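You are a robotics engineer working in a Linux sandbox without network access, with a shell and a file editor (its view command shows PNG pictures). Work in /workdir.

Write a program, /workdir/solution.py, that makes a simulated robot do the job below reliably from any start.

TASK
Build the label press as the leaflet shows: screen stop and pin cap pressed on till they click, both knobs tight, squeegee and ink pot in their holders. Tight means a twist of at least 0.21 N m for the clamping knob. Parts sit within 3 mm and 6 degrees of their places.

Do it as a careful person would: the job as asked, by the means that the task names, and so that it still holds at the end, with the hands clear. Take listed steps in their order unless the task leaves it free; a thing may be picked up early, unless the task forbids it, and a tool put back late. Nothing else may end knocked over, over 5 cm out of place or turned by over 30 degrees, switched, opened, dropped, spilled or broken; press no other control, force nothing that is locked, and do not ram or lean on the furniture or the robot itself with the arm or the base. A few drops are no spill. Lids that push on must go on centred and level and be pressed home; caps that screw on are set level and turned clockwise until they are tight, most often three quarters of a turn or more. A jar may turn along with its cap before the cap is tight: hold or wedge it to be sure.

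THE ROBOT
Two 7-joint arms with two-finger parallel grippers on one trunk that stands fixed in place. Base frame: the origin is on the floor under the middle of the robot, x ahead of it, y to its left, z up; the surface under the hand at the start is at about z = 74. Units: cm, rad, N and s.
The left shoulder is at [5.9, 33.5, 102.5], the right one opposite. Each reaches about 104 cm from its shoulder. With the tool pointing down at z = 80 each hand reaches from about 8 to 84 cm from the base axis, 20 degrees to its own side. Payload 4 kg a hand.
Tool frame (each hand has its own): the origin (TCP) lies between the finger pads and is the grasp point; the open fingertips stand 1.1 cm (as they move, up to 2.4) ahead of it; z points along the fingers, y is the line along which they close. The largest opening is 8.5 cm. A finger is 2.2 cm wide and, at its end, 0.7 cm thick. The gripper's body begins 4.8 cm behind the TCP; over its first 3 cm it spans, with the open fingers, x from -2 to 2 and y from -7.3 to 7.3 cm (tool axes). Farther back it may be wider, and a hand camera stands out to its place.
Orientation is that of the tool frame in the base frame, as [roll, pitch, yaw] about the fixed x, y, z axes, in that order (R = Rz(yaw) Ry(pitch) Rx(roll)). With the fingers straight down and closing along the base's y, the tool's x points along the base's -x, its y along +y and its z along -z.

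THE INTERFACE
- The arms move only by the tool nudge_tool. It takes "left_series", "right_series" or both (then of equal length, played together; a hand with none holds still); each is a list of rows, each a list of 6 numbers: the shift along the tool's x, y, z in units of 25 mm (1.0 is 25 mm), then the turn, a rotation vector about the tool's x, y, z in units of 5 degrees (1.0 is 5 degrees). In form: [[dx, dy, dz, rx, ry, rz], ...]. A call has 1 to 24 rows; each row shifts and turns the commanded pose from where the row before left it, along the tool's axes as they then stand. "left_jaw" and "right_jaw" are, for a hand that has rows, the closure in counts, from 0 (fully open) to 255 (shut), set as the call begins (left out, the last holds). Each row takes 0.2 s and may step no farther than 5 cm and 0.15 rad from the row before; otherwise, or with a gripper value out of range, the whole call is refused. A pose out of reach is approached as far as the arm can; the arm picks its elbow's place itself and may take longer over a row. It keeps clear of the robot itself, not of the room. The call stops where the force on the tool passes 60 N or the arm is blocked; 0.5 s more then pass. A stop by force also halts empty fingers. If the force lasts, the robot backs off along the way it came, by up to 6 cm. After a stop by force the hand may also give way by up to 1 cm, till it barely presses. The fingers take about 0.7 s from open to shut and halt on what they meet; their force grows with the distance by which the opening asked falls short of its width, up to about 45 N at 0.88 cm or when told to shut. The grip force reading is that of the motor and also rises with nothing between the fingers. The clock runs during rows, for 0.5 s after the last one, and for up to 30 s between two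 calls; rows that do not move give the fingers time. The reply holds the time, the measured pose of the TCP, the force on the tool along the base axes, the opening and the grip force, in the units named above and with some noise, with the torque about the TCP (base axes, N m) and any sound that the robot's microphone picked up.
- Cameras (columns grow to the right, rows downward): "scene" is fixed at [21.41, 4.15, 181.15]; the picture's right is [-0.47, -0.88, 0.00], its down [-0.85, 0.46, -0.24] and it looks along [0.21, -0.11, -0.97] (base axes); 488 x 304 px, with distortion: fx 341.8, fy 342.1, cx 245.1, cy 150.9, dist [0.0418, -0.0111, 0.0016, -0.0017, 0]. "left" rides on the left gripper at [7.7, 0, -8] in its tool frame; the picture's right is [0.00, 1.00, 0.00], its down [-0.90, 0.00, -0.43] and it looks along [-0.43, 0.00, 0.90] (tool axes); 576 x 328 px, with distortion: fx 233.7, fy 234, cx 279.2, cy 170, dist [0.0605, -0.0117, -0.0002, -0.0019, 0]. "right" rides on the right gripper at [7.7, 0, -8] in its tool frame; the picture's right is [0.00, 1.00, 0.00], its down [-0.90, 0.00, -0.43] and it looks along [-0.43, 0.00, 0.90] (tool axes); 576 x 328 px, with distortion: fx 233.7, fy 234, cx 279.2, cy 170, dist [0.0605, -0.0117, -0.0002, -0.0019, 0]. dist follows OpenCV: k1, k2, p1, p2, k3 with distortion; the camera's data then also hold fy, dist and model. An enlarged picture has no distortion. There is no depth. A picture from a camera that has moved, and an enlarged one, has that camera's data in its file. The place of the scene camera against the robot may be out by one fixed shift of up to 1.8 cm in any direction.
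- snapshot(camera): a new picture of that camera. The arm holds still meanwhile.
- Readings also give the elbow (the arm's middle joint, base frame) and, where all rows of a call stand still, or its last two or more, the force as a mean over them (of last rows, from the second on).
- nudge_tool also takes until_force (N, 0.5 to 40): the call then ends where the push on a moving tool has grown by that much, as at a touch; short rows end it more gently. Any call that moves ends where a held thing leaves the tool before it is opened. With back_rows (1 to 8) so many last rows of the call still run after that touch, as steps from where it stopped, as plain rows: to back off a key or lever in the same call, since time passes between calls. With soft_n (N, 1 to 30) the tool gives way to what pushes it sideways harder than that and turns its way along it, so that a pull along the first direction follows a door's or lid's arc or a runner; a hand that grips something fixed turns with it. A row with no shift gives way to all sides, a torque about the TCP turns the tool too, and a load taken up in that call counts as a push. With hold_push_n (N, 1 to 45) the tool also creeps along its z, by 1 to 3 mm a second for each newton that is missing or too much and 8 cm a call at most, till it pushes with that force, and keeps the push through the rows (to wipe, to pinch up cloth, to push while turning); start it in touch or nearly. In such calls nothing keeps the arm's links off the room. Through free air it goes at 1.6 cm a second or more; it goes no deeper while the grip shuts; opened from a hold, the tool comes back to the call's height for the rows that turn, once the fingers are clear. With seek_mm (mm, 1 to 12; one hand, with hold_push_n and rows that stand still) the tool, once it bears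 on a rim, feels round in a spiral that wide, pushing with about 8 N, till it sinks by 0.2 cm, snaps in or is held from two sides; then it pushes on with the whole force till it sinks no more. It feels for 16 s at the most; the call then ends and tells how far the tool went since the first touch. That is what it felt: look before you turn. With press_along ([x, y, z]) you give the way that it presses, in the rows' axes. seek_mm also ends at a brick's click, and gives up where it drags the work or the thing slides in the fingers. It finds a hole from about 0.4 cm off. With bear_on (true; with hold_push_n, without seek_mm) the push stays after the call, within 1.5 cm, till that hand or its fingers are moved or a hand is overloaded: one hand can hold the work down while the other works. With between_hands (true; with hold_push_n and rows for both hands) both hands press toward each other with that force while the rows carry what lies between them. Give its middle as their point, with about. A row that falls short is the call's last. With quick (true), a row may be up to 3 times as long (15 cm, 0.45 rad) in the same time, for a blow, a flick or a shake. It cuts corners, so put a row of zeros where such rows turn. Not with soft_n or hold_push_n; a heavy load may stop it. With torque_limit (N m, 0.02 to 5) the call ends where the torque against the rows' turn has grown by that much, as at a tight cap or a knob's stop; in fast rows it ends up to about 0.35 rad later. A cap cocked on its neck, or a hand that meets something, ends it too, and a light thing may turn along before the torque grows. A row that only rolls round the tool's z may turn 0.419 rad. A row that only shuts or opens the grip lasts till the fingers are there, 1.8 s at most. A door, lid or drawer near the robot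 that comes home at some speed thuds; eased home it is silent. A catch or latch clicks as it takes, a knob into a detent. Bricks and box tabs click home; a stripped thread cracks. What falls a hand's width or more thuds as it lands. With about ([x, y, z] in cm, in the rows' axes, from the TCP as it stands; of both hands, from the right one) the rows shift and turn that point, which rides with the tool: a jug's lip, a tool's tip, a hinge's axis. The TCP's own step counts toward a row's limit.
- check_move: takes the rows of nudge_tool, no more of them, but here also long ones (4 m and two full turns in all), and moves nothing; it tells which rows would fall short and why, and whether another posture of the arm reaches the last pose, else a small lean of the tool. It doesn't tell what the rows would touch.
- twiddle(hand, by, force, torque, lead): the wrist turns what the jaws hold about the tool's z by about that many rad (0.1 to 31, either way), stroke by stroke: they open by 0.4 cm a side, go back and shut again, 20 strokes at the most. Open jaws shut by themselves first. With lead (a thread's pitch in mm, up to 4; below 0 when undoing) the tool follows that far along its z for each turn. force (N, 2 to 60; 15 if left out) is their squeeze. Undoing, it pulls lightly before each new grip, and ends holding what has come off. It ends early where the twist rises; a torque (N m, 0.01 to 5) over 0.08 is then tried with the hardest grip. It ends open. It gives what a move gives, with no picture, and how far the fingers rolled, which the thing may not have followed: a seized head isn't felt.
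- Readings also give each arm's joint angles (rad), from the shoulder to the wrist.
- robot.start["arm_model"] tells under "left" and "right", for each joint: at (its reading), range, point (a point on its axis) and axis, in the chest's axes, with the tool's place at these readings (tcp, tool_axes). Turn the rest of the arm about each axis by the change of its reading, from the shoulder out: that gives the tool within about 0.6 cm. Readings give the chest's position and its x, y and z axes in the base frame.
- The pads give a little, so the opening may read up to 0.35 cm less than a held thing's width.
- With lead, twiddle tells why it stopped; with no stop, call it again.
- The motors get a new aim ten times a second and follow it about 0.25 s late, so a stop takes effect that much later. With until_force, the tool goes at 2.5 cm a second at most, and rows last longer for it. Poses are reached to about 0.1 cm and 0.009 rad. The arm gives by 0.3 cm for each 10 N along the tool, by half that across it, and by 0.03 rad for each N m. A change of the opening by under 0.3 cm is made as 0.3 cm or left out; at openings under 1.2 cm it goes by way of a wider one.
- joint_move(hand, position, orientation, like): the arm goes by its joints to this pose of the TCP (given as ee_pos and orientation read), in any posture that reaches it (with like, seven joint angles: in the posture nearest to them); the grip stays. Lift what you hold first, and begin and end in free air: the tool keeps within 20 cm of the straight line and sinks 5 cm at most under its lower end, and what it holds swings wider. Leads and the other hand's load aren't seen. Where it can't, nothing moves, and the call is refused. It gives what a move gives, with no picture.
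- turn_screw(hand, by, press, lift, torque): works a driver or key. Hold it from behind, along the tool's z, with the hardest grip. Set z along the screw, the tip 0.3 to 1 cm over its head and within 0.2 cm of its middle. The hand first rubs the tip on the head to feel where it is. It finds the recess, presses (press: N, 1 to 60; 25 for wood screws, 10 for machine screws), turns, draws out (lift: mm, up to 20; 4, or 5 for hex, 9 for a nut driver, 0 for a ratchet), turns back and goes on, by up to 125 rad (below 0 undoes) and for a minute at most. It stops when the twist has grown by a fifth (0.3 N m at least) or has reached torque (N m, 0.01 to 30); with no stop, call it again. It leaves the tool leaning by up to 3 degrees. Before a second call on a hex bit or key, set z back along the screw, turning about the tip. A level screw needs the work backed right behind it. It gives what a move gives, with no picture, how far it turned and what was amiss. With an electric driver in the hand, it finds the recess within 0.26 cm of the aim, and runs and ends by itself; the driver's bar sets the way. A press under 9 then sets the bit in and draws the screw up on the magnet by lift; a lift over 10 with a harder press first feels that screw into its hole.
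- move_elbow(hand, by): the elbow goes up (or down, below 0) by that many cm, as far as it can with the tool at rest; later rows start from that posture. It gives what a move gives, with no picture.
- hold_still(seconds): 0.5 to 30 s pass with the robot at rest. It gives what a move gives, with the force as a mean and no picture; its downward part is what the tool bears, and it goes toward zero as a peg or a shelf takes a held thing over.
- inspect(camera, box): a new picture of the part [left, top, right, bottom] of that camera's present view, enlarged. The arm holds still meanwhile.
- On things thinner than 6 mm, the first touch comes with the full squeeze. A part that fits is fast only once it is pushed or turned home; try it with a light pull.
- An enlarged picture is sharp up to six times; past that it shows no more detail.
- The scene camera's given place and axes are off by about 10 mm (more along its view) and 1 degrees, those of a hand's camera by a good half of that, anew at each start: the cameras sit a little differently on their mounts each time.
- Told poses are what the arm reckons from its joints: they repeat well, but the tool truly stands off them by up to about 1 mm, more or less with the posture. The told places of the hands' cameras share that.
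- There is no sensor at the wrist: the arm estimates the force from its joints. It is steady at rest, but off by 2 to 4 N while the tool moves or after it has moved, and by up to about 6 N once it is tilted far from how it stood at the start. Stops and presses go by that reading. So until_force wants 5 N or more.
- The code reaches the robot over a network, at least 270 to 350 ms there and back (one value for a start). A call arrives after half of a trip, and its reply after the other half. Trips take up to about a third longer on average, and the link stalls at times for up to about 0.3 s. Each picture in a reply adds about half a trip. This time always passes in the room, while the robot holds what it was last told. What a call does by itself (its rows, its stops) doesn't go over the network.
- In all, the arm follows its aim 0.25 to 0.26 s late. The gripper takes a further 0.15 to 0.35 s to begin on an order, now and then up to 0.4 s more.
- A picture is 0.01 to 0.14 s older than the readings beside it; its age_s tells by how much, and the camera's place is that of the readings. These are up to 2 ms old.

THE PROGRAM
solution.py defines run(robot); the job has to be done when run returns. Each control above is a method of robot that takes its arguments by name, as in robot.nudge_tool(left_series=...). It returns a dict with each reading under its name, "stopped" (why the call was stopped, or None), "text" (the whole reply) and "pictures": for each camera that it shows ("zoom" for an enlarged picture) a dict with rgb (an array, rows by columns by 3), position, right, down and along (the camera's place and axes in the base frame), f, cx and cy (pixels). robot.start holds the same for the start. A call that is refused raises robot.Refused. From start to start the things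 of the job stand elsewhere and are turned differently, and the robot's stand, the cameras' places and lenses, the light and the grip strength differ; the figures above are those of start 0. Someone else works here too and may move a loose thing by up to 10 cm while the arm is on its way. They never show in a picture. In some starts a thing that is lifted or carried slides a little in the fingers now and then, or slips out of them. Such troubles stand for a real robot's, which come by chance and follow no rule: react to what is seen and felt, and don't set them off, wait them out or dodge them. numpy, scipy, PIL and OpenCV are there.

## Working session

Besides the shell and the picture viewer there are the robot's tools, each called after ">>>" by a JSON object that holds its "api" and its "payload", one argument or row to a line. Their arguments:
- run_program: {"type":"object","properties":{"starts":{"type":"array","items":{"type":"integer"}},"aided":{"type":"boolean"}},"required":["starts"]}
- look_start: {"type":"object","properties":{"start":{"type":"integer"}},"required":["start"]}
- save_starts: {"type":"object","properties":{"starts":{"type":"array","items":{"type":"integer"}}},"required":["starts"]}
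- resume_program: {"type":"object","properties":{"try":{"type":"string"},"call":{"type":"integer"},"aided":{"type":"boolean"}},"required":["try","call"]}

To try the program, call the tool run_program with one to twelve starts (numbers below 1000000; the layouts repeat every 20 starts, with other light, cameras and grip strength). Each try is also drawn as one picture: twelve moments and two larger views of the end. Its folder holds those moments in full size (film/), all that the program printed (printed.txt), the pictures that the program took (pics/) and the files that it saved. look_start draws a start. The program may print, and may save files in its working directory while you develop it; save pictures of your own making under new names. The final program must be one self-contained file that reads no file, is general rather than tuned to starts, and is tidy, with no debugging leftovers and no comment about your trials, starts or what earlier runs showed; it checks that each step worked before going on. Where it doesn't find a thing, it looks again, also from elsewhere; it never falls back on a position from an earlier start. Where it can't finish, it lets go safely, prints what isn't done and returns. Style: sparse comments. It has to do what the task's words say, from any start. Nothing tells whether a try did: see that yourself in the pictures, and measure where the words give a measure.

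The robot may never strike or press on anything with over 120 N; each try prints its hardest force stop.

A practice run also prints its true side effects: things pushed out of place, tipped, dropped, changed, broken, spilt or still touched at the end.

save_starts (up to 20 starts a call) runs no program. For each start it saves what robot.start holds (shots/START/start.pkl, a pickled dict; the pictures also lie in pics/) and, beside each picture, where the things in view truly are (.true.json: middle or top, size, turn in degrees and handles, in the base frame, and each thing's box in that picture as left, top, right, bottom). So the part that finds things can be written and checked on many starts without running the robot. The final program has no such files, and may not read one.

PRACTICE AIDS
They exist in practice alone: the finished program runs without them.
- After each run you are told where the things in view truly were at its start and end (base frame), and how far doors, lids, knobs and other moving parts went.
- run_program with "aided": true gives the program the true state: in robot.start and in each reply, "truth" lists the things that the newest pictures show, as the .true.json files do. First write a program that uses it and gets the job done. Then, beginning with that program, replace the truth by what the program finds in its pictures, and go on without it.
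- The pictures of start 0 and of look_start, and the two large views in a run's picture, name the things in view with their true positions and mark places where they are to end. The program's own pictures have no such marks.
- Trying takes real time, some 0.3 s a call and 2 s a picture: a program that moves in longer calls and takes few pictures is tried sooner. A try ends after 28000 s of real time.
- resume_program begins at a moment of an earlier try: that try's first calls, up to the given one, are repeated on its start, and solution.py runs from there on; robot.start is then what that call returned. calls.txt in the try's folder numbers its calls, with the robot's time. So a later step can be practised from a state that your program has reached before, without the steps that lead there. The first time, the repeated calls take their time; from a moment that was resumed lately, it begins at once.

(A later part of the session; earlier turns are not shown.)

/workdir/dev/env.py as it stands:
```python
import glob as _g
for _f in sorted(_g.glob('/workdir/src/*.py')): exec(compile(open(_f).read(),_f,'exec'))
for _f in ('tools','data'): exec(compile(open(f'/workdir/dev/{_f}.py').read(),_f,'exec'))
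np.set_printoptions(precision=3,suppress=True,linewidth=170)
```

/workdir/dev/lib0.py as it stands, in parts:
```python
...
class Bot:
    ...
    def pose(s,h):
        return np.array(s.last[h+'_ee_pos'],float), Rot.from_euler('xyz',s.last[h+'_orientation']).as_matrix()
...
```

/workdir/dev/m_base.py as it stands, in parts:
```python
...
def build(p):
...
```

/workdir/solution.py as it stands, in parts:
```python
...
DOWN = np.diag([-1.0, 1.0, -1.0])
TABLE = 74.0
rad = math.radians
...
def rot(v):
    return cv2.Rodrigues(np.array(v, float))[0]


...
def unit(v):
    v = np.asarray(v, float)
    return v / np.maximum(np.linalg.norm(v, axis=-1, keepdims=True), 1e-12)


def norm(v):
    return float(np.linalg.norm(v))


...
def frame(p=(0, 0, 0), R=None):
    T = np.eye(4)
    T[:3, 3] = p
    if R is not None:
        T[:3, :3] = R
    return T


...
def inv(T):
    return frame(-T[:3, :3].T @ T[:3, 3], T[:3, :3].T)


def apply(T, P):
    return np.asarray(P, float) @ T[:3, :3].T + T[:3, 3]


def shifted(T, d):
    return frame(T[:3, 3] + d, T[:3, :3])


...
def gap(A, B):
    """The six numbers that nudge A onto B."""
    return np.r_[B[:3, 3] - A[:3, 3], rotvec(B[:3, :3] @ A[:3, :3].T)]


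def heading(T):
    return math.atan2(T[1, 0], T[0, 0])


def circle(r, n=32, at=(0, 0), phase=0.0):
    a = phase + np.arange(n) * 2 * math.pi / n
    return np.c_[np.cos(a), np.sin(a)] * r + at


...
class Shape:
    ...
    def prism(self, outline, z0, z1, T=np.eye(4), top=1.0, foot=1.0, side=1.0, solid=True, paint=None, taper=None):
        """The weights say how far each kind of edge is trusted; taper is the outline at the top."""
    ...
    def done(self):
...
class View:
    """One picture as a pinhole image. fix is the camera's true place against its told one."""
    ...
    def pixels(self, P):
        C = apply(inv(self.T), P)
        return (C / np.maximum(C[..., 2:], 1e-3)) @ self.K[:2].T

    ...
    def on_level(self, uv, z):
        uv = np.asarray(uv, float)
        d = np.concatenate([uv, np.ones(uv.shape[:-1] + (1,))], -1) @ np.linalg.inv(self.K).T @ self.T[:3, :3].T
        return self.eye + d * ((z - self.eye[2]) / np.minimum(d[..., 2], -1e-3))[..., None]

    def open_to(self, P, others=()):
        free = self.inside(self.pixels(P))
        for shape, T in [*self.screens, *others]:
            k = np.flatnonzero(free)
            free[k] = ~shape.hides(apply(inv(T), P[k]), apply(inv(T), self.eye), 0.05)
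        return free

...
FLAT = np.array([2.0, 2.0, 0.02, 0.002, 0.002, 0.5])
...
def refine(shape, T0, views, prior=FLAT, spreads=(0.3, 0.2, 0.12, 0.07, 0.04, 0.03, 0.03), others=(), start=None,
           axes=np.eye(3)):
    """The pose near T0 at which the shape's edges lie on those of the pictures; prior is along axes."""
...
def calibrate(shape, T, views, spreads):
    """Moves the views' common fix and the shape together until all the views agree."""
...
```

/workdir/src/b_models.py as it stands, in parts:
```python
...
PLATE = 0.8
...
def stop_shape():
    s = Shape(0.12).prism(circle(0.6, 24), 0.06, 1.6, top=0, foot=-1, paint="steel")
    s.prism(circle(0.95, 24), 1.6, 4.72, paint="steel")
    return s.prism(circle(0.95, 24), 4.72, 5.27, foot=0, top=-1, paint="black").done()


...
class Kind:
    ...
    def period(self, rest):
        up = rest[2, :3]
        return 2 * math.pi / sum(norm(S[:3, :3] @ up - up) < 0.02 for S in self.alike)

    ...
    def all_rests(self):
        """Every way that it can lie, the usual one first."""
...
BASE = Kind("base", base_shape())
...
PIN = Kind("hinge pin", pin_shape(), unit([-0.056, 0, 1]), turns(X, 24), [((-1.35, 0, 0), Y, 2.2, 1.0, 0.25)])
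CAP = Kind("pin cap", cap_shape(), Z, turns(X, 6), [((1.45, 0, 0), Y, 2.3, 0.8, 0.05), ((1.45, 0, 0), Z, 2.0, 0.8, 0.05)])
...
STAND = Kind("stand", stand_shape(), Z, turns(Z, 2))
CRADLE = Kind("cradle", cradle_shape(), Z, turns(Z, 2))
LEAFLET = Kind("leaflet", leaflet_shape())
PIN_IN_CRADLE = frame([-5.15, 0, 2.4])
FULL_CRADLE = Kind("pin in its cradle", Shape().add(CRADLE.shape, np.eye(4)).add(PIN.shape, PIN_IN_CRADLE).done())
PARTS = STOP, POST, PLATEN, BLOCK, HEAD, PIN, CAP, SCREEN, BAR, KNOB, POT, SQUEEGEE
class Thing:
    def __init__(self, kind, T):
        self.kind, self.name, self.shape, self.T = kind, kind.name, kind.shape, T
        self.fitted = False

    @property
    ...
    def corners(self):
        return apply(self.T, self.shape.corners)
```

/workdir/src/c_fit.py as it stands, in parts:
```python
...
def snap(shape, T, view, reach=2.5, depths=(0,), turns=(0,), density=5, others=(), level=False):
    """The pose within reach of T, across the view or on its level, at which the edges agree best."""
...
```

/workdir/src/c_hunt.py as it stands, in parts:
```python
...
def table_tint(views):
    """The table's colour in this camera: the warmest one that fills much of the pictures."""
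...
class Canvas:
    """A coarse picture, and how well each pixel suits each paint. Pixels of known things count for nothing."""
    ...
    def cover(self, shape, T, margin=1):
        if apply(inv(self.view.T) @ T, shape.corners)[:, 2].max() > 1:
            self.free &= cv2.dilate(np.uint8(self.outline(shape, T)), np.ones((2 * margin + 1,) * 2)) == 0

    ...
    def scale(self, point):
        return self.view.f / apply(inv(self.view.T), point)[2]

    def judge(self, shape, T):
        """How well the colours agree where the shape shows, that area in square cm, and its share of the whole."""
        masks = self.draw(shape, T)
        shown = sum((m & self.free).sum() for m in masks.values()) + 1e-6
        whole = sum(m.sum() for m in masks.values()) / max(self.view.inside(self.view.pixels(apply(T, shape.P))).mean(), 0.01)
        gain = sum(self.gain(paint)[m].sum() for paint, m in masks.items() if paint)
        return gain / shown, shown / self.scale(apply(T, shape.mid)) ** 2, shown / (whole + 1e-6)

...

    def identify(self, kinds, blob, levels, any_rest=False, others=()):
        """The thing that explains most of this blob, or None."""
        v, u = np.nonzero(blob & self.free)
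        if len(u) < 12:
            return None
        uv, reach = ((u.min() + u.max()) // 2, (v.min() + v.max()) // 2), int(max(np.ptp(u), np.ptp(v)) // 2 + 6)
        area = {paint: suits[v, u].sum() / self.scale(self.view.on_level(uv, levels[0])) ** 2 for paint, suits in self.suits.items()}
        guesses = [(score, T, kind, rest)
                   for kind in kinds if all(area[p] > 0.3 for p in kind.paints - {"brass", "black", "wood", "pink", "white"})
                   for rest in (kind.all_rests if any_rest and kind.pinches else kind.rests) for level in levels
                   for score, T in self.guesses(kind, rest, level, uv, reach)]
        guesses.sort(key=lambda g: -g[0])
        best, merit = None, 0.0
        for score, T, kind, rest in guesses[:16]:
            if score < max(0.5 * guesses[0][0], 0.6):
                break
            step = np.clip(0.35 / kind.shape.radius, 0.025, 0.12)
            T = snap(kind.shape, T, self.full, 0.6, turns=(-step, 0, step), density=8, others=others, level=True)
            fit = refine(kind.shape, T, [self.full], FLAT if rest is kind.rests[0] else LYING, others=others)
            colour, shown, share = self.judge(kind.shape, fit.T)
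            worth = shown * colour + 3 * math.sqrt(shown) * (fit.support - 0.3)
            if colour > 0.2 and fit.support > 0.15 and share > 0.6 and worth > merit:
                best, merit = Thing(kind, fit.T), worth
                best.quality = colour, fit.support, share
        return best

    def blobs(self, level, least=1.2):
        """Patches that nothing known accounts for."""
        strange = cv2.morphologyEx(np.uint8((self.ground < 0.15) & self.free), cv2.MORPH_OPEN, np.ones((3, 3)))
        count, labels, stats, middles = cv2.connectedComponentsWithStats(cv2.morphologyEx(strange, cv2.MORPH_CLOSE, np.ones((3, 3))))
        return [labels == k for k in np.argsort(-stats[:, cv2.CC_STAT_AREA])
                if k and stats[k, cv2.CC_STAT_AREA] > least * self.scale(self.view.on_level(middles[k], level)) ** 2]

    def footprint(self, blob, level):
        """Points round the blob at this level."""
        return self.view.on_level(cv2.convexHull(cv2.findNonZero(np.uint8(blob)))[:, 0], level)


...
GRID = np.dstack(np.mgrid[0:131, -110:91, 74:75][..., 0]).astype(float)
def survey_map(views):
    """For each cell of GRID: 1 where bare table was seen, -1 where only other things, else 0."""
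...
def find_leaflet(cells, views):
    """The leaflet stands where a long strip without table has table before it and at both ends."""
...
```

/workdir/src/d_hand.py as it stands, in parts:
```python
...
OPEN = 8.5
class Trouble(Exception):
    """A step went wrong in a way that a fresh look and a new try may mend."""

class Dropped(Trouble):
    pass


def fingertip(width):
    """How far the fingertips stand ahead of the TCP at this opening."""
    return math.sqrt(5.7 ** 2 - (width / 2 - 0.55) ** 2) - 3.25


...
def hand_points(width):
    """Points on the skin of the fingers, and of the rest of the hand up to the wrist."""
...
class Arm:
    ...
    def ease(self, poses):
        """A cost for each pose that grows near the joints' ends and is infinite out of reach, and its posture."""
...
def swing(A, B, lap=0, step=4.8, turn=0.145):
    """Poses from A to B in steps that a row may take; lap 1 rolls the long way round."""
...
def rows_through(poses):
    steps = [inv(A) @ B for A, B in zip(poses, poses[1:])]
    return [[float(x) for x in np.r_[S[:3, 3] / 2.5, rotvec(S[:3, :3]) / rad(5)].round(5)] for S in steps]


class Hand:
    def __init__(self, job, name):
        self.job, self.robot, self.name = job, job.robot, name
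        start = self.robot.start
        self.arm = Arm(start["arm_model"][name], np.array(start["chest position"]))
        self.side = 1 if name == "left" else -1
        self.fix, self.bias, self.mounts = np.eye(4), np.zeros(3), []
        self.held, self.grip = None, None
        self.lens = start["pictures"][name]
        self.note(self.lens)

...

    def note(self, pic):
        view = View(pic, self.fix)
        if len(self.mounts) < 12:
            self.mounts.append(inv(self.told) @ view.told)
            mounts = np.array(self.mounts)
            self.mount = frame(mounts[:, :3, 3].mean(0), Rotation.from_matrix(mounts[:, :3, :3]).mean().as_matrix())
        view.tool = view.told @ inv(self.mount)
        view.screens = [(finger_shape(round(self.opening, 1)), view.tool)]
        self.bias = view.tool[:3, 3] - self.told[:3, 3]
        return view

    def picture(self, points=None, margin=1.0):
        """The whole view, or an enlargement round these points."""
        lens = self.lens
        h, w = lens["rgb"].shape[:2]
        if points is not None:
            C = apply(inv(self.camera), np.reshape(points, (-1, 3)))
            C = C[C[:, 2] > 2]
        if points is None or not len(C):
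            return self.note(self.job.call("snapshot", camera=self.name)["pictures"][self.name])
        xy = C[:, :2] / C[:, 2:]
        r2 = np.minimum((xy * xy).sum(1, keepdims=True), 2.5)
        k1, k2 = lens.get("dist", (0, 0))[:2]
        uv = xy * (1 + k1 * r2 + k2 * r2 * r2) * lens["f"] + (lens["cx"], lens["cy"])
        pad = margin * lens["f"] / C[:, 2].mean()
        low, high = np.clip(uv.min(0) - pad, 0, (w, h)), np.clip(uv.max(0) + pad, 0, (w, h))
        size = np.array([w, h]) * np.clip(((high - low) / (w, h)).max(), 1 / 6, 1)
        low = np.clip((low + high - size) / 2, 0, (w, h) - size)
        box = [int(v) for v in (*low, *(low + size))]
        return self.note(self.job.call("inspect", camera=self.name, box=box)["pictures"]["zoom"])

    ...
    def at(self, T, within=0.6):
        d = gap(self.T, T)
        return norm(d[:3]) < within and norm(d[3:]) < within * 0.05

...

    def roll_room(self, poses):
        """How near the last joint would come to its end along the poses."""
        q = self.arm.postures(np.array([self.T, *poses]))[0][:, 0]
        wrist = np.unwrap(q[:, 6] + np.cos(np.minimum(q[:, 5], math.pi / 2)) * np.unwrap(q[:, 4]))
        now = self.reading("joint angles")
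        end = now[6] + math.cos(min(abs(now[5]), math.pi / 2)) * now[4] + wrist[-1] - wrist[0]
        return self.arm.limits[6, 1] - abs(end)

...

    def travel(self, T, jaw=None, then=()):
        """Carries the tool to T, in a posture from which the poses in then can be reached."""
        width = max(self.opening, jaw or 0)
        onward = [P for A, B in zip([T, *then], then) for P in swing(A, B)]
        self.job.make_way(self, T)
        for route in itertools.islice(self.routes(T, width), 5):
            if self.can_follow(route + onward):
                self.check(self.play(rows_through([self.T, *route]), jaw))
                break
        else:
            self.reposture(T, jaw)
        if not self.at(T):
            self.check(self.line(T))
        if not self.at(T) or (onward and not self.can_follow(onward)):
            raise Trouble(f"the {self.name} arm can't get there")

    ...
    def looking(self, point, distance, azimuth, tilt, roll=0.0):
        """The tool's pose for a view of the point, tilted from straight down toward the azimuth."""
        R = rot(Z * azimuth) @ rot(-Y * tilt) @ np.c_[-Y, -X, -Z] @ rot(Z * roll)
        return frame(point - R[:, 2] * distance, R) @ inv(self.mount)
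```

View /workdir/view/b.png

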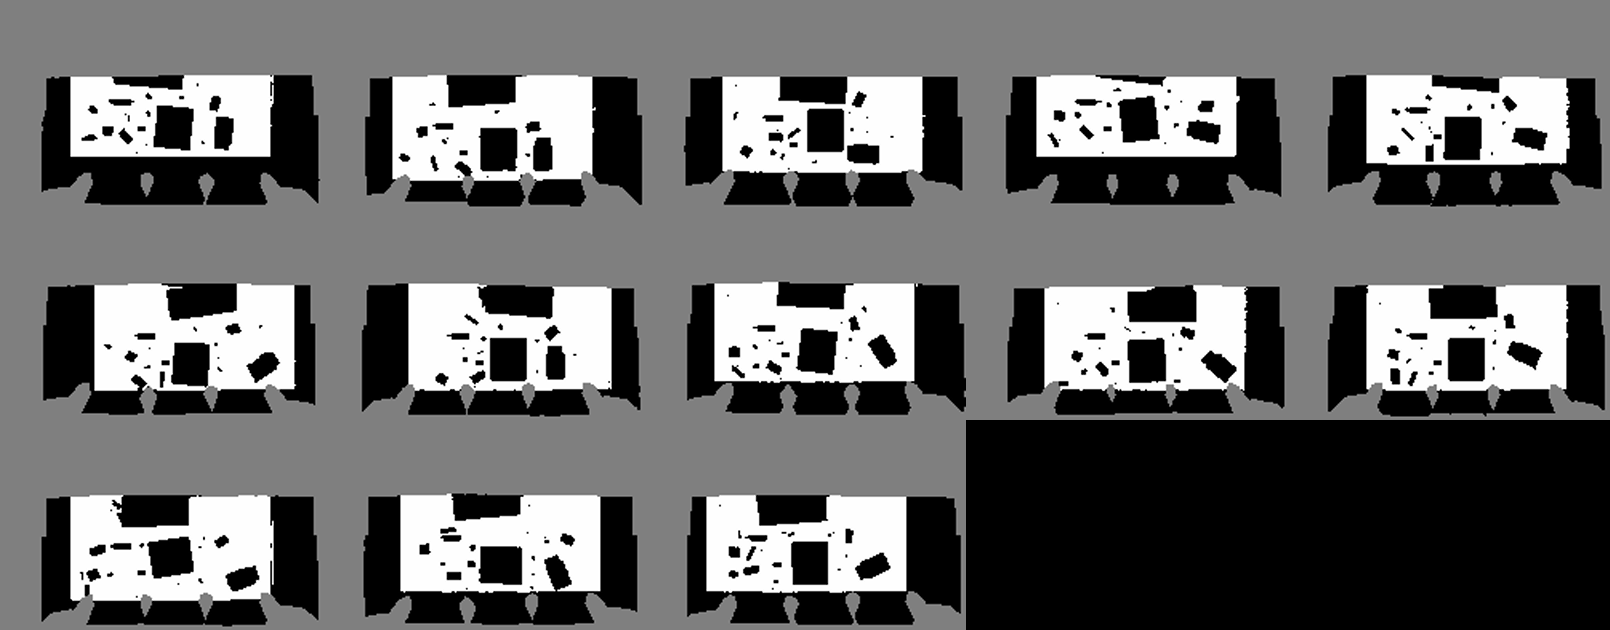

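View /workdir/view/a.png

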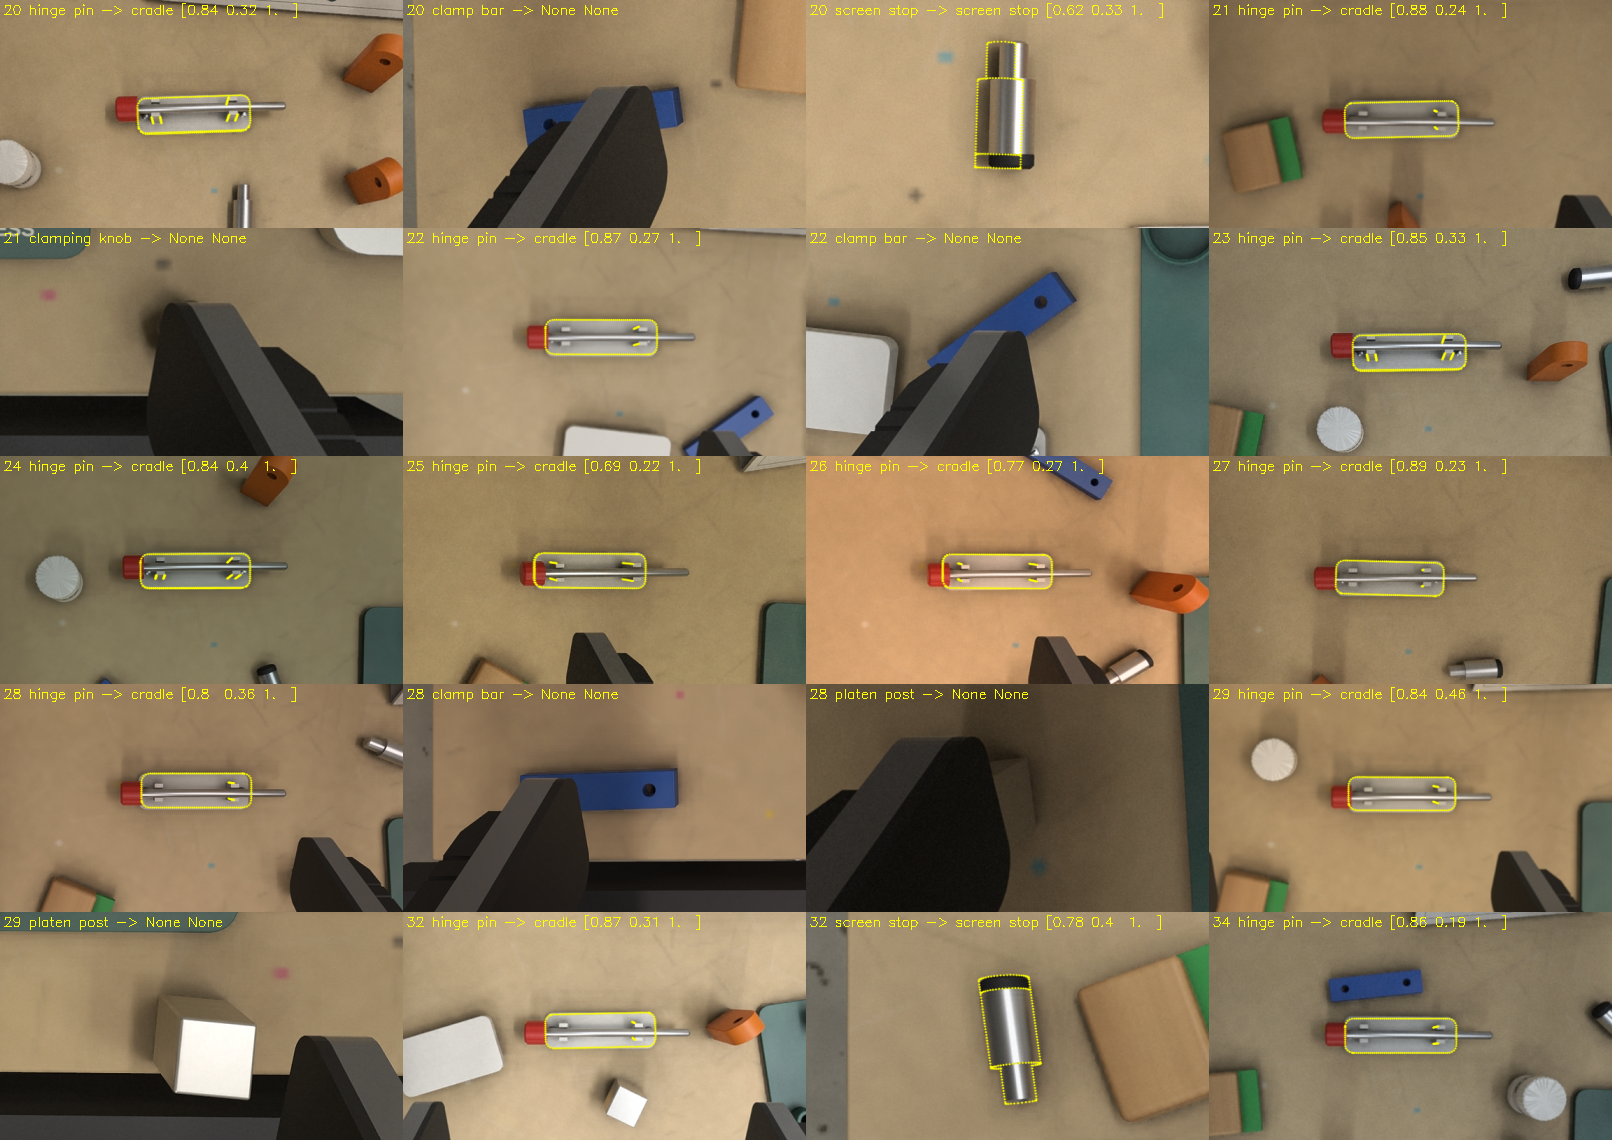

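```bash
cd /workdir && python3 - <<'EOF'
s=open('src/b_models.py').read()
s=s.replace('''top=0, foot=-1, paint="steel")
    s.prism(circle(0.95, 24), 1.6, 4.72, paint="steel")
    return s.prism(circle(0.95, 24), 4.72, 5.27, foot=0, top=-1, paint="black").done()''','''top=0, foot=-1, side=0.6, paint="steel")
    s.prism(circle(0.95, 24), 1.6, 4.72, side=0.5, paint="steel")
    return s.prism(circle(0.95, 24), 4.72, 5.27, foot=0, top=-1.5, side=4, paint="black").done()''')
open('src/b_models.py','w').write(s)
s=open('src/c_hunt.py').read()
a=s.index("            step = np.clip(0.35"); b=s.index("        return best\n")
s=s[:a]+'''            step, prior = np.clip(0.35 / kind.shape.radius, 0.025, 0.12), FLAT if rest is kind.rests[0] else LYING
            for start in (T, snap(kind.shape, T, self.full, 0.6, turns=(-step, 0, step), density=8, others=others, level=True)):
                fit = refine(kind.shape, start, [self.full], prior, others=others)
                colour, shown, share = self.judge(kind.shape, fit.T)
                worth = shown * colour + 3 * math.sqrt(shown) * (fit.support - 0.3)
                if colour > 0.3 and fit.support > 0.15 and share > 0.6 and worth > merit:
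                    best, merit = Thing(kind, fit.T), worth
                    best.quality = colour + fit.support
'''+s[b:]
s=s.replace('''        area = {paint: suits[v, u].sum() / self.scale(self.view.on_level(uv, levels[0])) ** 2 for paint, suits in self.suits.items()}
''','''        scale = self.scale(self.view.on_level(uv, levels[0]))
        near = (cv2.dilate(np.uint8(blob), np.ones((11, 11))) > 0) & self.free
        area = {paint: suits[near].sum() / scale ** 2 for paint, suits in self.suits.items()}
''')
s+='''

def mouth_seen(T, view):
    """Whether the end of the cap that faces the camera is the one with the hole; None if neither end shows."""
    eye = apply(inv(T), view.eye)
    x = 0.04 if eye[0] < 1.1 else 2.16
    spots = [apply(T, np.c_[np.full(12, x), circle(r, 12)]) for r in (0.2, 0.7)]
    if abs(unit(eye - (x, 0, 0))[0]) < 0.22 or view.open_to(np.vstack(spots)).mean() < 0.8:
        return None
    red = cv2.GaussianBlur(view.rgb[..., 0].astype(np.float32), (0, 0), 1) + 6
    middle, face = (np.median(red[view.cells(view.pixels(P))]) for P in spots)
    note("mouth", x, round(middle / face, 2), round(unit(eye - (x, 0, 0))[0], 2))  #dev
    return middle < 0.8 * face


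def mouth_first(T, view):
    """The cap's pose, turned end for end if the picture says so."""
    seen = mouth_seen(T, view)
    if seen is None or seen == (apply(inv(T), view.eye)[0] < 1.1):
        return T
    return T @ frame([2.2, 0, 0], rot(Z * math.pi))
'''
open('src/c_hunt.py','w').write(s)
s=open('src/d_hand.py').read()
s=s.replace("self.held, self.grip = None, None","self.held, self.grip, self.width, self.tint = None, None, 0.0, None")
s=s.replace("view = View(pic, self.fix)","view = View(pic, self.fix, self.tint)")
s=s.replace("self.note(self.lens)","self.first = self.take_in(self.lens)").replace("def note(self, pic)","def take_in(self, pic)").replace("return self.note(","return self.take_in(")
s=s.replace('''    def roll_room(''','''    def can_reach(self, T):
        """Whether the robot has any posture for this pose."""
        text = self.robot.check_move(**{f"{self.name}_series": rows_through([self.T, *swing(self.T, T, step=25, turn=0.5)])})["text"]
        return "fall short" not in text or "another posture" in text

    def roll_room(''')
s=s.replace("        self.job.make_way(self, T)\n","        if alone:\n            self.job.make_way(self)\n").replace("def travel(self, T, jaw=None, then=()):","def travel(self, T, jaw=None, then=(), alone=True):")
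s=s.replace("        if alone:\n            self.job.make_way(self)\n","        if alone:\n            self.job.make_way(self)\n        self.parked = False\n").replace("self.lens = start","self.parked = False\n        self.lens = start")
open('src/d_hand.py','w').write(s)
EOF
cat > src/e_plan.py <<'EOF'


# ---------------------------------------------------------------- choosing a hand and a grasp

HOVER = 7.0


@functools.lru_cache(None)
def grasps_of(kind):
    """Poses of the tool in the part's frame, with their widths and costs."""
    found = []
    for middle, axis, width, most, least in kind.pinches:
        skin = np.vstack(hand_points(round(width + 0.5, 1)))
        for angle, side, bite in itertools.product(range(0, 360, 15), (1, -1), np.arange(most, least - 0.01, -0.25)):
            z, y = rot(axis * rad(angle)) @ np.roll(axis, 1), side * axis
            G = frame(middle + z * (bite - fingertip(width)), np.c_[np.cross(y, z), y, z])
            if kind.shape.distance(apply(G, skin), 0.05) >= 0.05:
                found.append((G, width, 0.7 * (most - bite) + 0.3 * abs(math.sin(2 * rad(angle)))))
    return tuple(np.array(column) for column in zip(*found))


@functools.lru_cache(None)
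def hand_corners(width):
    return tuple(P[ConvexHull(P).vertices] for P in hand_points(width))


class Plan:
    """The hand takes the thing with the tool at grasp in its frame, and brings it to the target."""

    def __init__(self, hand, key, grasp, width, target, final):
        self.hand, self.key, self.grasp, self.width, self.target, self.final = hand, key, grasp, width, target, final


class Planner:
    def __init__(self, job, thing):
        self.job, self.thing, self.kind = job, thing, thing.kind
        self.G, self.widths, self.costs = grasps_of(thing.kind)

    def candidates(self, T):
        """The pairs of a like turn and a grasp that come from above and keep off the table, and the tool's poses."""
        tools = T @ self.kind.alike[:, None] @ self.G
        fine = (abs(tools[..., 2, 1]) < 0.3) & (tools[..., 2, 2] < -0.3)
        for width in set(self.widths):
            i, j = np.nonzero(fine & (self.widths == width))
            for P, margin in zip(hand_corners(round(width, 1)), (0.1, 0.5)):
                fine[i, j] &= (tools[i, j, 2, :3] @ P.T).min(1, initial=99) + tools[i, j, 2, 3] > self.job.level + margin
        i, j = np.nonzero(fine)
        return i, j, tools[i, j]

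    def strain(self, hand, tools):
        tilt = np.arccos(np.clip(-tools[:, 2, 2], -1, 1))
        return hand.arm.ease(tools)[0] + 0.6 * tilt ** 2 + 4 * abs(tools[:, 2, 1])

    def room(self, tool, width, least):
        fingers, body = hand_points(round(min(width, OPEN), 1))
        return min(self.job.clearance(apply(tool, fingers), least + 0.1, [self.thing]),
                   self.job.clearance(apply(tool, body), least + 0.45, [self.thing]) - 0.35) >= least

    def options(self, hand, way, spare, least):
        """For each grasp its cost along the way, and the like turn of the part that makes it so."""
        i, j, tools = self.candidates(way[-1])
        moves = [T @ inv(way[-1]) for T in way]
        strain = np.max([self.strain(hand, move @ tools) for move in moves], 0)
        cost, turn = np.full(len(self.G), np.inf), np.zeros(len(self.G), int)
        for k in strain.argsort()[:np.isfinite(strain).sum()]:
            if cost[j[k]] == np.inf and all(self.room(move @ tools[k], self.widths[j[k]] + extra, least)
                                            for move, extra in [(moves[-1], 0), *((move, spare) for move in moves[::-1])]):
                cost[j[k]], turn[j[k]] = strain[k], i[k]
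        return cost, turn

    def on_table(self, hand, T):
        return self.options(hand, [shifted(T, Z * h) for h in (HOVER, HOVER / 2, 0)], 0.9, 0.1)

    def rough(self, hand, T):
        """The costs of on_table, were nothing in the way."""
        _, j, tools = self.candidates(T)
        cost = np.full(len(self.G), np.inf)
        np.minimum.at(cost, j, self.strain(hand, tools))
        return cost

    def halts(self):
        """Poses on the table in which the thing might be set down and gripped anew."""
        kind, now = self.kind, self.thing.T[2, :3]
        usual = (kind.alike[:, :3, :3] @ kind.rests[0][2, :3] @ now).max() > 0.95
        for spot in self.job.free_spots(self.thing):
            for rest in kind.all_rests[:1 if usual else None]:
                for yaw in np.arange(0, kind.period(rest) - 0.01, rad(20)):
                    yield frame([*spot, self.job.level], rot(Z * yaw)) @ rest

    def plan(self, way):
        """The next move toward the end of the way: straight there, or to a halt on the table."""
        hands, bans = self.job.hands, self.job.bans
        own = np.array([[cost + bans.get((self.kind, hand, j), 0) for j, cost in enumerate(self.costs)] for hand in hands])
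        pick, pick_turn = map(np.array, zip(*[self.on_table(hand, self.thing.T) for hand in hands]))
        place, place_turn = map(np.array, zip(*[self.options(hand, way, 0.7, 0.02) for hand in hands]))
        pick, target, final = pick + own, way[-1], True
        note("plan", self.kind.name, np.isfinite(pick).sum(1), np.isfinite(place).sum(1), (pick + place).min(1).round(2))  #dev
        if (pick + place).min() > 5:
            halt = self.relay(pick, place, own)
            if halt and halt[0] + 2.5 < (pick + place).min():
                (_, target, place, place_turn), final = halt, False
        h, j = np.unravel_index((pick + place).argmin(), pick.shape)
        if pick[h, j] + place[h, j] == np.inf:
            raise Trouble(f"no grasp suits the {self.kind.name}")
        self.thing.T = self.thing.T @ self.kind.alike[pick_turn[h, j]]
        return Plan(hands[h], (self.kind, hands[h], j), self.G[j], self.widths[j], target @ self.kind.alike[place_turn[h, j]], final)

    def relay(self, pick, place, own):
        halts, hands = list(self.halts()), self.job.hands
        if not halts:
            return None
        M, checked = np.array([[self.rough(hand, T) for hand in hands] for T in halts]), {}
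        for _ in range(25):
            onward = place
            for _ in range(3):
                rest = (M + own + onward).min((1, 2))
                onward = np.minimum(place, (M + rest[:, None, None] + 2.5).min(0))
            total = (pick + M).min((1, 2)) + rest
            k = total.argmin()
            if total[k] == np.inf:
                break
            if k in checked:
                note("relay", total[k].round(2), halts[k][:3, 3].round(1), halts[k][2, :3].round(2))  #dev
                return total[k], halts[k], M[k], checked[k]
            M[k], checked[k] = map(np.array, zip(*[self.on_table(hand, halts[k]) for hand in hands]))
        return None
EOF
cat > src/f_scene.py <<'EOF'


# ---------------------------------------------------------------- knowing the table

SPOTS = {"right": [(54, -20), (54, -55), (30, -58), (30, -20)], "left": [(54, 15), (30, 18)]}
MORE_SPOTS = {"right": [(42, -38), (68, -40), (45, -76), (22, -40), (66, -14)], "left": [(42, 0), (68, 8), (44, 36), (22, 2), (22, 36)]}


class Scene:
    """The robot, and what it knows of the things on the table."""

    def __init__(self, robot):
        self.robot, self.state = robot, dict(robot.start)
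        self.hands = self.left, self.right = Hand(self, "left"), Hand(self, "right")
        self.things, self.hints, self.upset = [], [], set()
        self.base = self.top = self.cells = None
        self.level = TABLE

    def call(self, name, **arguments):
        reply = getattr(self.robot, name)(**arguments)
        self.state.update(reply)
        return reply

    def other(self, hand):
        return self.left if hand is self.right else self.right

    def clearance(self, P, limit, skip=()):
        limit = min(limit, P[:, 2].min() - self.level)
        low, high = P.min(0), P.max(0)
        for thing in self.things:
            mid = thing.mid
            if thing not in skip and norm(mid - np.clip(mid, low, high)) < thing.shape.radius + limit:
                limit = thing.shape.distance(apply(inv(thing.T), P), limit)
        return limit

    def bodies(self, skip=()):
        """Every known shape with its pose."""
        lying = [(thing.shape, thing.T) for thing in self.things if thing not in skip]
        return lying + [(hand.held.shape, hand.T @ hand.grip) for hand in self.hands if hand.held and hand.held not in skip]

    def near(self, point, reach, skip=()):
        return [(shape, T) for shape, T in self.bodies(skip) if norm(apply(T, shape.mid) - point) < reach + shape.radius]

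    def free_spots(self, thing, most=9):
        size = thing.shape.radius
        room = cv2.distanceTransform(np.uint8((GRID[..., :2] @ self.top[:, :2].T + self.top[:, 2]).max(2) < -1), cv2.DIST_L2, 3)
        for other in self.things:
            if other is not thing:
                outline = ConvexHull(other.corners[:, :2]).equations
                room = np.minimum(room, (GRID[..., :2] @ outline[:, :2].T + outline[:, 2]).max(2))
        reach = [abs(np.linalg.norm(GRID[..., :2] - hand.arm.shoulder[:2], axis=2) - 50) for hand in self.hands]
        merit = np.where(room > size + 2, np.minimum(room - size, 7) - 0.15 * np.maximum(*reach) - np.clip(np.minimum(*reach) - 12, 0, None), -99)
        spots = []
        while len(spots) < most and merit.max() > -15:
            spots.append(GRID[np.unravel_index(merit.argmax(), merit.shape)][:2])
            merit[np.linalg.norm(GRID[..., :2] - spots[-1], axis=2) < 11] = -99
        return spots

    def make_way(self, hand):
        self.park(self.other(hand))

    def park(self, hand):
        if not hand.parked:
            hand.travel(frame([34, hand.side * 60, 106], rot(Z * rad(180 + hand.side * 40)) @ DOWN), alone=False)
            hand.parked = True

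    def view_from(self, hand, poses, costs, alone=True):
        """Goes to the easiest of these poses that works."""
        costs = hand.arm.ease(poses)[0] + costs
        for k in costs.argsort()[:min(4, np.isfinite(costs).sum())]:
            if self.clearance(hand.skin(poses[k], OPEN), 2, [hand.held]) >= 2:
                try:
                    if alone:
                        self.make_way(hand)
                    if hand.can_reach(poses[k]):
                        hand.travel(poses[k], None if hand.held else OPEN, alone=alone)
                        return True
                except Dropped:
                    raise
                except Trouble:
                    continue
        return False

    def look_at(self, hand, spot, distance, swerve=0.0):
        point = np.array([*spot[:2], self.level])
        out = math.atan2(*(point - hand.arm.shoulder)[1::-1])
        ways = list(itertools.product((swerve, out + swerve), np.radians([0, 10, 20, 30, 40, -10, -20, -30])))
        return self.view_from(hand, [hand.looking(point, distance, *way) for way in ways],
                              np.array([2 * abs(tilt) + 0.2 * abs(azimuth - swerve) for azimuth, tilt in ways]))

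    def nearest_hand(self, point):
        return min(self.hands, key=lambda hand: norm(point[:2] - hand.arm.shoulder[:2]))

    def survey(self):
        """Finds the base and the leaflet, tunes both cameras on the base, then finds the parts."""
        views, found = [], None
        for spots in (SPOTS, MORE_SPOTS):
            for hand in (self.left, self.right):
                mine = [hand.picture() for spot in spots[hand.name] if self.look_at(hand, spot, 42)]
                if hand.tint is None:
                    hand.tint = table_tint([hand.first, *mine])
                for view in mine:
                    view.tint = hand.tint
                views += mine
            found = max(filter(None, map(find_base, views)), key=lambda fit: fit.support * fit.count, default=None)
            if found and found.support > 0.3:
                break
        else:
            raise Trouble("the base is not to be seen")
        self.base = Thing(BASE, frame([*found.T[:2, 3], TABLE], rot(Z * heading(found.T))))
        self.chart(views)
        self.level = np.mean([self.tune(hand) for hand in (self.right, self.left)])
        self.chart(views)
        for hand in (self.left, self.right):
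            for spot in SPOTS[hand.name]:
                if self.look_at(hand, spot, 42):
                    self.observe(hand)
        self.follow_hints()

    def chart(self, views):
        cells = survey_map(views)
        self.top = ConvexHull(GRID[cv2.erode(np.uint8(cells > 0), np.ones((3, 3))) > 0][:, :2]).equations - (0, 0, 1)
        leaflet = find_leaflet(cells, views)
        self.things = [self.base] + ([] if leaflet is None else [Thing(LEAFLET, leaflet)])

    def tune(self, hand):
        """Learns how the camera sits on the hand, from views of the base from several sides."""
        point = apply(self.base.T, (0, 0, 1))
        out = math.atan2(*(point - hand.arm.shoulder)[1::-1])
        views = []
        for distance, azimuth, tilt, roll in ((32, 0, 10, -80), (24, -75, 26, 0), (30, 0, 50, 0), (22, 0, 15, 0), (24, 75, 26, 0), (32, 0, 10, 80)):
            leans = [(k, lean) for k in (1, 0.8, 0.6) for lean in (0, 12, 24, -12, -24)]
            poses = [frame(point, rot(rot(Z * out) @ Y * -rad(lean))) @ frame(-point)
                     @ hand.looking(point, distance, out + k * rad(azimuth), rad(tilt), k * rad(roll)) for k, lean in leans]
            if self.view_from(hand, poses, np.array([4 * (1 - k) + abs(lean) / 20 for k, lean in leans])):
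                views.append(hand.picture(self.base.corners, 0.5))
        fit = calibrate(BASE.shape, self.base.T, views) if len(views) > 2 else None
        note("tune", hand.name, len(views), fit and (round(fit.support, 2), gap(self.base.T, fit.T).round(3), fit.sigma[6:].round(3)), hand.fix[:3, 3].round(2))  #dev
        if fit is None or fit.support < 0.35:
            raise Trouble(f"the {hand.name} camera can't be tuned on the base")
        self.base.T = frame(fit.T[:3, 3], rot(Z * heading(fit.T)))
        return fit.T[2, 3]

    def move_base(self, T):
        move = T @ inv(self.base.T)
        for thing in self.things:
            if thing.fitted or thing is self.base:
                thing.T = move @ thing.T

    def levels_at(self, point):
        x, y, _ = abs(apply(inv(self.base.T), point))
        outside = max(x - 11.5, y - 13.3)
        return [self.level] * int(outside > -3) + [self.level + PLATE] * int(outside < 3)

    def sought(self):
        """The kinds that an unknown patch may be."""
        kinds = [kind for kind in PARTS if sum(t.kind is kind and t.fitted for t in self.things) < kind.count]
        known = {thing.kind for thing in self.things}
        return kinds + [STAND] * (STAND not in known) + [CRADLE, FULL_CRADLE] * (CRADLE not in known)

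    def add(self, thing, view):
        if thing.kind is FULL_CRADLE:
            parts = [Thing(CRADLE, thing.T), Thing(PIN, thing.T @ PIN_IN_CRADLE)]
            parts[1].quality, parts[1].cradled = thing.quality, True
        else:
            parts = [thing]
        if thing.kind is CAP:
            thing.T = mouth_first(thing.T, view)
        note("found", thing.name, thing.mid.round(2), round(math.degrees(heading(thing.T))), thing.T[2, :3].round(2), round(thing.quality, 2))  #dev
        self.things += parts
        return parts

    def observe(self, hand, reach=38.0):
        """Forgets things that have gone from their places in this view, and looks closely at what is new."""
        view = hand.picture()
        centre = view.on_level((view.w / 2, view.h / 2), self.level)
        canvas = Canvas(view, centre, 8, top=self.top)
        for thing in list(self.things):
            if thing.kind.pinches and not thing.fitted and norm(thing.mid - centre) < reach:
                clear = view.open_to(apply(thing.T, thing.shape.P[::9]), self.near(thing.mid, 12, [thing])).mean()
                if clear > 0.75 and canvas.judge(thing.shape, thing.T)[0] < -0.1:
                    note("gone", thing.name)  #dev
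                    self.forget(thing)
        for shape, T in self.bodies():
            canvas.cover(shape, T, 3)
        rim = cv2.dilate(np.uint8(~Canvas(view, centre, 8).free), np.ones((9, 9)), borderValue=1) > 0
        for blob in canvas.blobs(self.level):
            outline = canvas.footprint(blob, self.level + 1)
            spot = outline.mean(0)
            if norm(spot - centre) > reach or np.ptp(outline, axis=0).max() > 40 or not (blob & canvas.free).any():
                continue
            found = [] if (blob & rim).any() else self.study(hand, outline)
            for thing in found:
                canvas.cover(thing.shape, thing.T, 3)
            if not found:
                self.hints.append(spot)

    def study(self, hand, outline):
        """Names the things within this outline, from an enlarged picture."""
        spot, found = outline.mean(0), []
        view = hand.picture(outline, 2.5)
        canvas = Canvas(view, spot, 7, self.bodies(), self.top)
        area = np.zeros(canvas.free.shape, np.uint8)
        cv2.fillConvexPoly(area, cv2.convexHull(np.int32(canvas.view.pixels(outline))), 1)
        area = cv2.dilate(area, np.ones((7, 7))) > 0
        for _ in range(3):
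            patch = np.any([blob & area for blob in canvas.blobs(self.level, 0.8)] + [area & False], 0)
            thing = canvas.identify(self.sought(), patch, self.levels_at(spot), self.upset, self.near(spot, 10))
            if thing is None or self.clearance(apply(thing.T, thing.shape.P[::3]), 0) < -0.45:
                break
            found += self.add(thing, view)
            canvas.cover(thing.shape, thing.T, 3)
        return found

    def forget(self, thing):
        self.things.remove(thing)
        self.hints.append(thing.mid)

    def loose(self, kind):
        return sorted((t for t in self.things if t.kind is kind and not t.fitted), key=lambda t: -t.quality)

    def follow_hints(self, kind=None):
        """Looks at the places where something unknown showed, till the kind is found."""
        seen = []
        while self.hints and len(seen) < 8 and not (kind and self.loose(kind)):
            spot = self.hints.pop()
            explained = not kind and self.clearance(np.array([[*spot[:2], self.level + 1.2]]), 1.1) < 1.1
            if not explained and all(norm((spot - other)[:2]) > 6 for other in seen):
                seen.append(spot)
                hand = self.nearest_hand(spot)
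                note("hint", spot.round(1))  #dev
                if self.look_at(hand, spot, 34):
                    self.observe(hand, 24)

    def locate(self, kind):
        """A loose thing of this kind. Looks for one if none is known."""
        self.follow_hints(kind)
        for spots, distance, swerve in ((SPOTS, 42, 0), (MORE_SPOTS, 36, 0), (SPOTS, 36, 0.9), (MORE_SPOTS, 36, -0.9)):
            for hand in self.hands:
                for spot in spots[hand.name]:
                    if self.loose(kind):
                        return self.loose(kind)[0]
                    if self.look_at(hand, spot, distance, swerve):
                        self.observe(hand)
            self.follow_hints(kind)
            self.upset.add(kind)
        if not self.loose(kind):
            raise Lost(f"the {kind.name} is not to be found")
        return self.loose(kind)[0]
EOF
python3 - <<'EOF'
s=open('/workdir/src/c_hunt.py').read()
s=s.replace("def identify(self, kinds, blob, levels, any_rest=False, others=()):","def identify(self, kinds, blob, levels, upset=(), others=()):").replace("(kind.all_rests if any_rest and kind.pinches else kind.rests)","(kind.all_rests if kind in upset else kind.rests)")
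s=s.replace("FLAT if rest is kind.rests[0] else LYING","FLAT if np.allclose(rest, kind.rests[0]) else LYING")
open('/workdir/src/c_hunt.py','w').write(s)
s=open('/workdir/src/d_hand.py').read()
s=s.replace("class Dropped(Trouble):\n    pass\n","class Dropped(Trouble):\n    pass\n\n\nclass Lost(Trouble):\n    pass\n"); open('/workdir/src/d_hand.py','w').write(s)
s=open('/workdir/src/b_models.py').read()
s=s.replace("        self.fitted = False\n","        self.fitted, self.cradled, self.quality = False, False, 0.0\n"); open('/workdir/src/b_models.py','w').write(s)
EOF
cat > dev/rec.py <<'EOF'


# ---- development recorder
import pickle as _pickle, time as _time, traceback as _tb
np.set_printoptions(precision=3,suppress=True,linewidth=200)
_trace=open('trace.txt','w'); _job=[None]; _rec=[None]
def note(*a):
    print(*a,file=_trace,flush=True)
class Rec:
    def __init__(s,robot):
        s._r=robot; s.start=robot.start; s.Refused=robot.Refused; s.log=[('start',{},s._strip(robot.start))]; s.n=0; s.t0=_time.time(); s.wait=0; s.now=robot.start['t']; s.marks={}
    def _strip(s,rep):
        rep=dict(rep)
        rep['pictures']={c:{**p,'rgb':cv2.imencode('.png',p['rgb'])[1]} for c,p in rep.get('pictures',{}).items()}
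        return rep
    def __getattr__(s,name):
        f=getattr(s._r,name)
        def g(**kw):
            t=_time.time()
            try: rep=f(**kw)
            except s.Refused as e:
                s.log.append((name,kw,str(e))); note('   # REFUSED',name,e); raise
            s.wait+=_time.time()-t
            s.n+=1; s.log.append((name,kw,s._strip(rep))); s.now=rep.get('t',s.now)
            show(s.n,name,kw,rep)
            j=_job[0]
            if j is not None and name in('inspect','snapshot'):
                s.marks[len(s.log)-1]=dict(n=s.n,things=[(t.name,t.T.copy(),t.fitted) for t in j.things],fix={h.name:h.fix.copy() for h in j.hands},tint={h.name:h.tint for h in j.hands},held={h.name:(h.held.name,h.grip.copy()) for h in j.hands if h.held},mount={h.name:h.mount for h in j.hands},level=j.level,top=j.top)
            return rep
        return g
    def save(s):
        _pickle.dump(s.log,open('log.pkl','wb')); _pickle.dump(s.marks,open('marks.pkl','wb')); print('# real %.0f s, waiting %.0f s; robot %.0f s'%(_time.time()-s.t0,s.wait,s.now))
def show(n,name,kw,rep):
    if name=='check_move':
        if 'short' in rep['text']: note('   #',n,'check',rep['text'][:260])
        return
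    if name in('inspect','snapshot'): note('   #',n,name[:4],kw.get('camera'),kw.get('box','')); return
    hs=[h for h in('left','right') if h+'_series' in kw or kw.get('hand')==h]
    o={k:(np.round(v,2).tolist() if not isinstance(v,(str,bool)) else v) for k,v in kw.items() if 'series' not in k and k not in('hand','like','position','orientation')}
    known=('t:','left_','right_','chest','left joints','right joints')
    extra=[l for l in rep['text'].split('\n') if not l.startswith(known)]
    note('   #',n,rep['t'],name[:5],*[f"{h[0]}{len(kw.get(h+'_series',[]))} {rep[h+'_ee_pos']} F{rep[h+'_force']} w{rep[h+'_opening']}" for h in hs],o or '',' | '.join(extra)[:400])
_print=print
def print(*a,**k):
    _print(*a,**k)
    if 'file' not in k: _print('PRINT',*a,file=_trace,flush=True)
_init=Scene.__init__
def _init2(s,robot):
    _init(s,robot); _job[0]=s
Scene.__init__=_init2
_run=run
def run(robot):
    r=_rec[0]=Rec(robot)
    try: _run(r)
    except Exception: print(_tb.format_exc())
    finally: r.save()
EOF
cat > build.sh <<'EOF'
#!/bin/bash
# build.sh dev [extra files] | final
cd /workdir
if [ "$1" = final ]; then cat src/*.py | grep -v '#dev$' > solution.py
else shift; cat src/*.py "$@" dev/rec.py > solution.py; fi
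python3 -m py_compile solution.py && wc -l solution.py
EOF
chmod +x build.sh
cat > dev/x_scan.py <<'EOF'
def run(robot):
    job=Scene(robot); job.survey()
    print({k.name:len(job.loose(k)) for k in PARTS if len(job.loose(k))!=k.count},[t.name for t in job.things if not t.kind.pinches])
    _pickle.dump(dict(things=[(t.name,t.T,t.quality) for t in job.things],top=job.top,level=job.level,start={k:v for k,v in robot.start.items()}),open('world.pkl','wb'))
EOF
sed -i 's/^for _f in sorted/note=lambda *a:None\nfor _f in sorted/' dev/env.py
./build.sh dev dev/x_scan.py
```

```text
1551 solution.py
```

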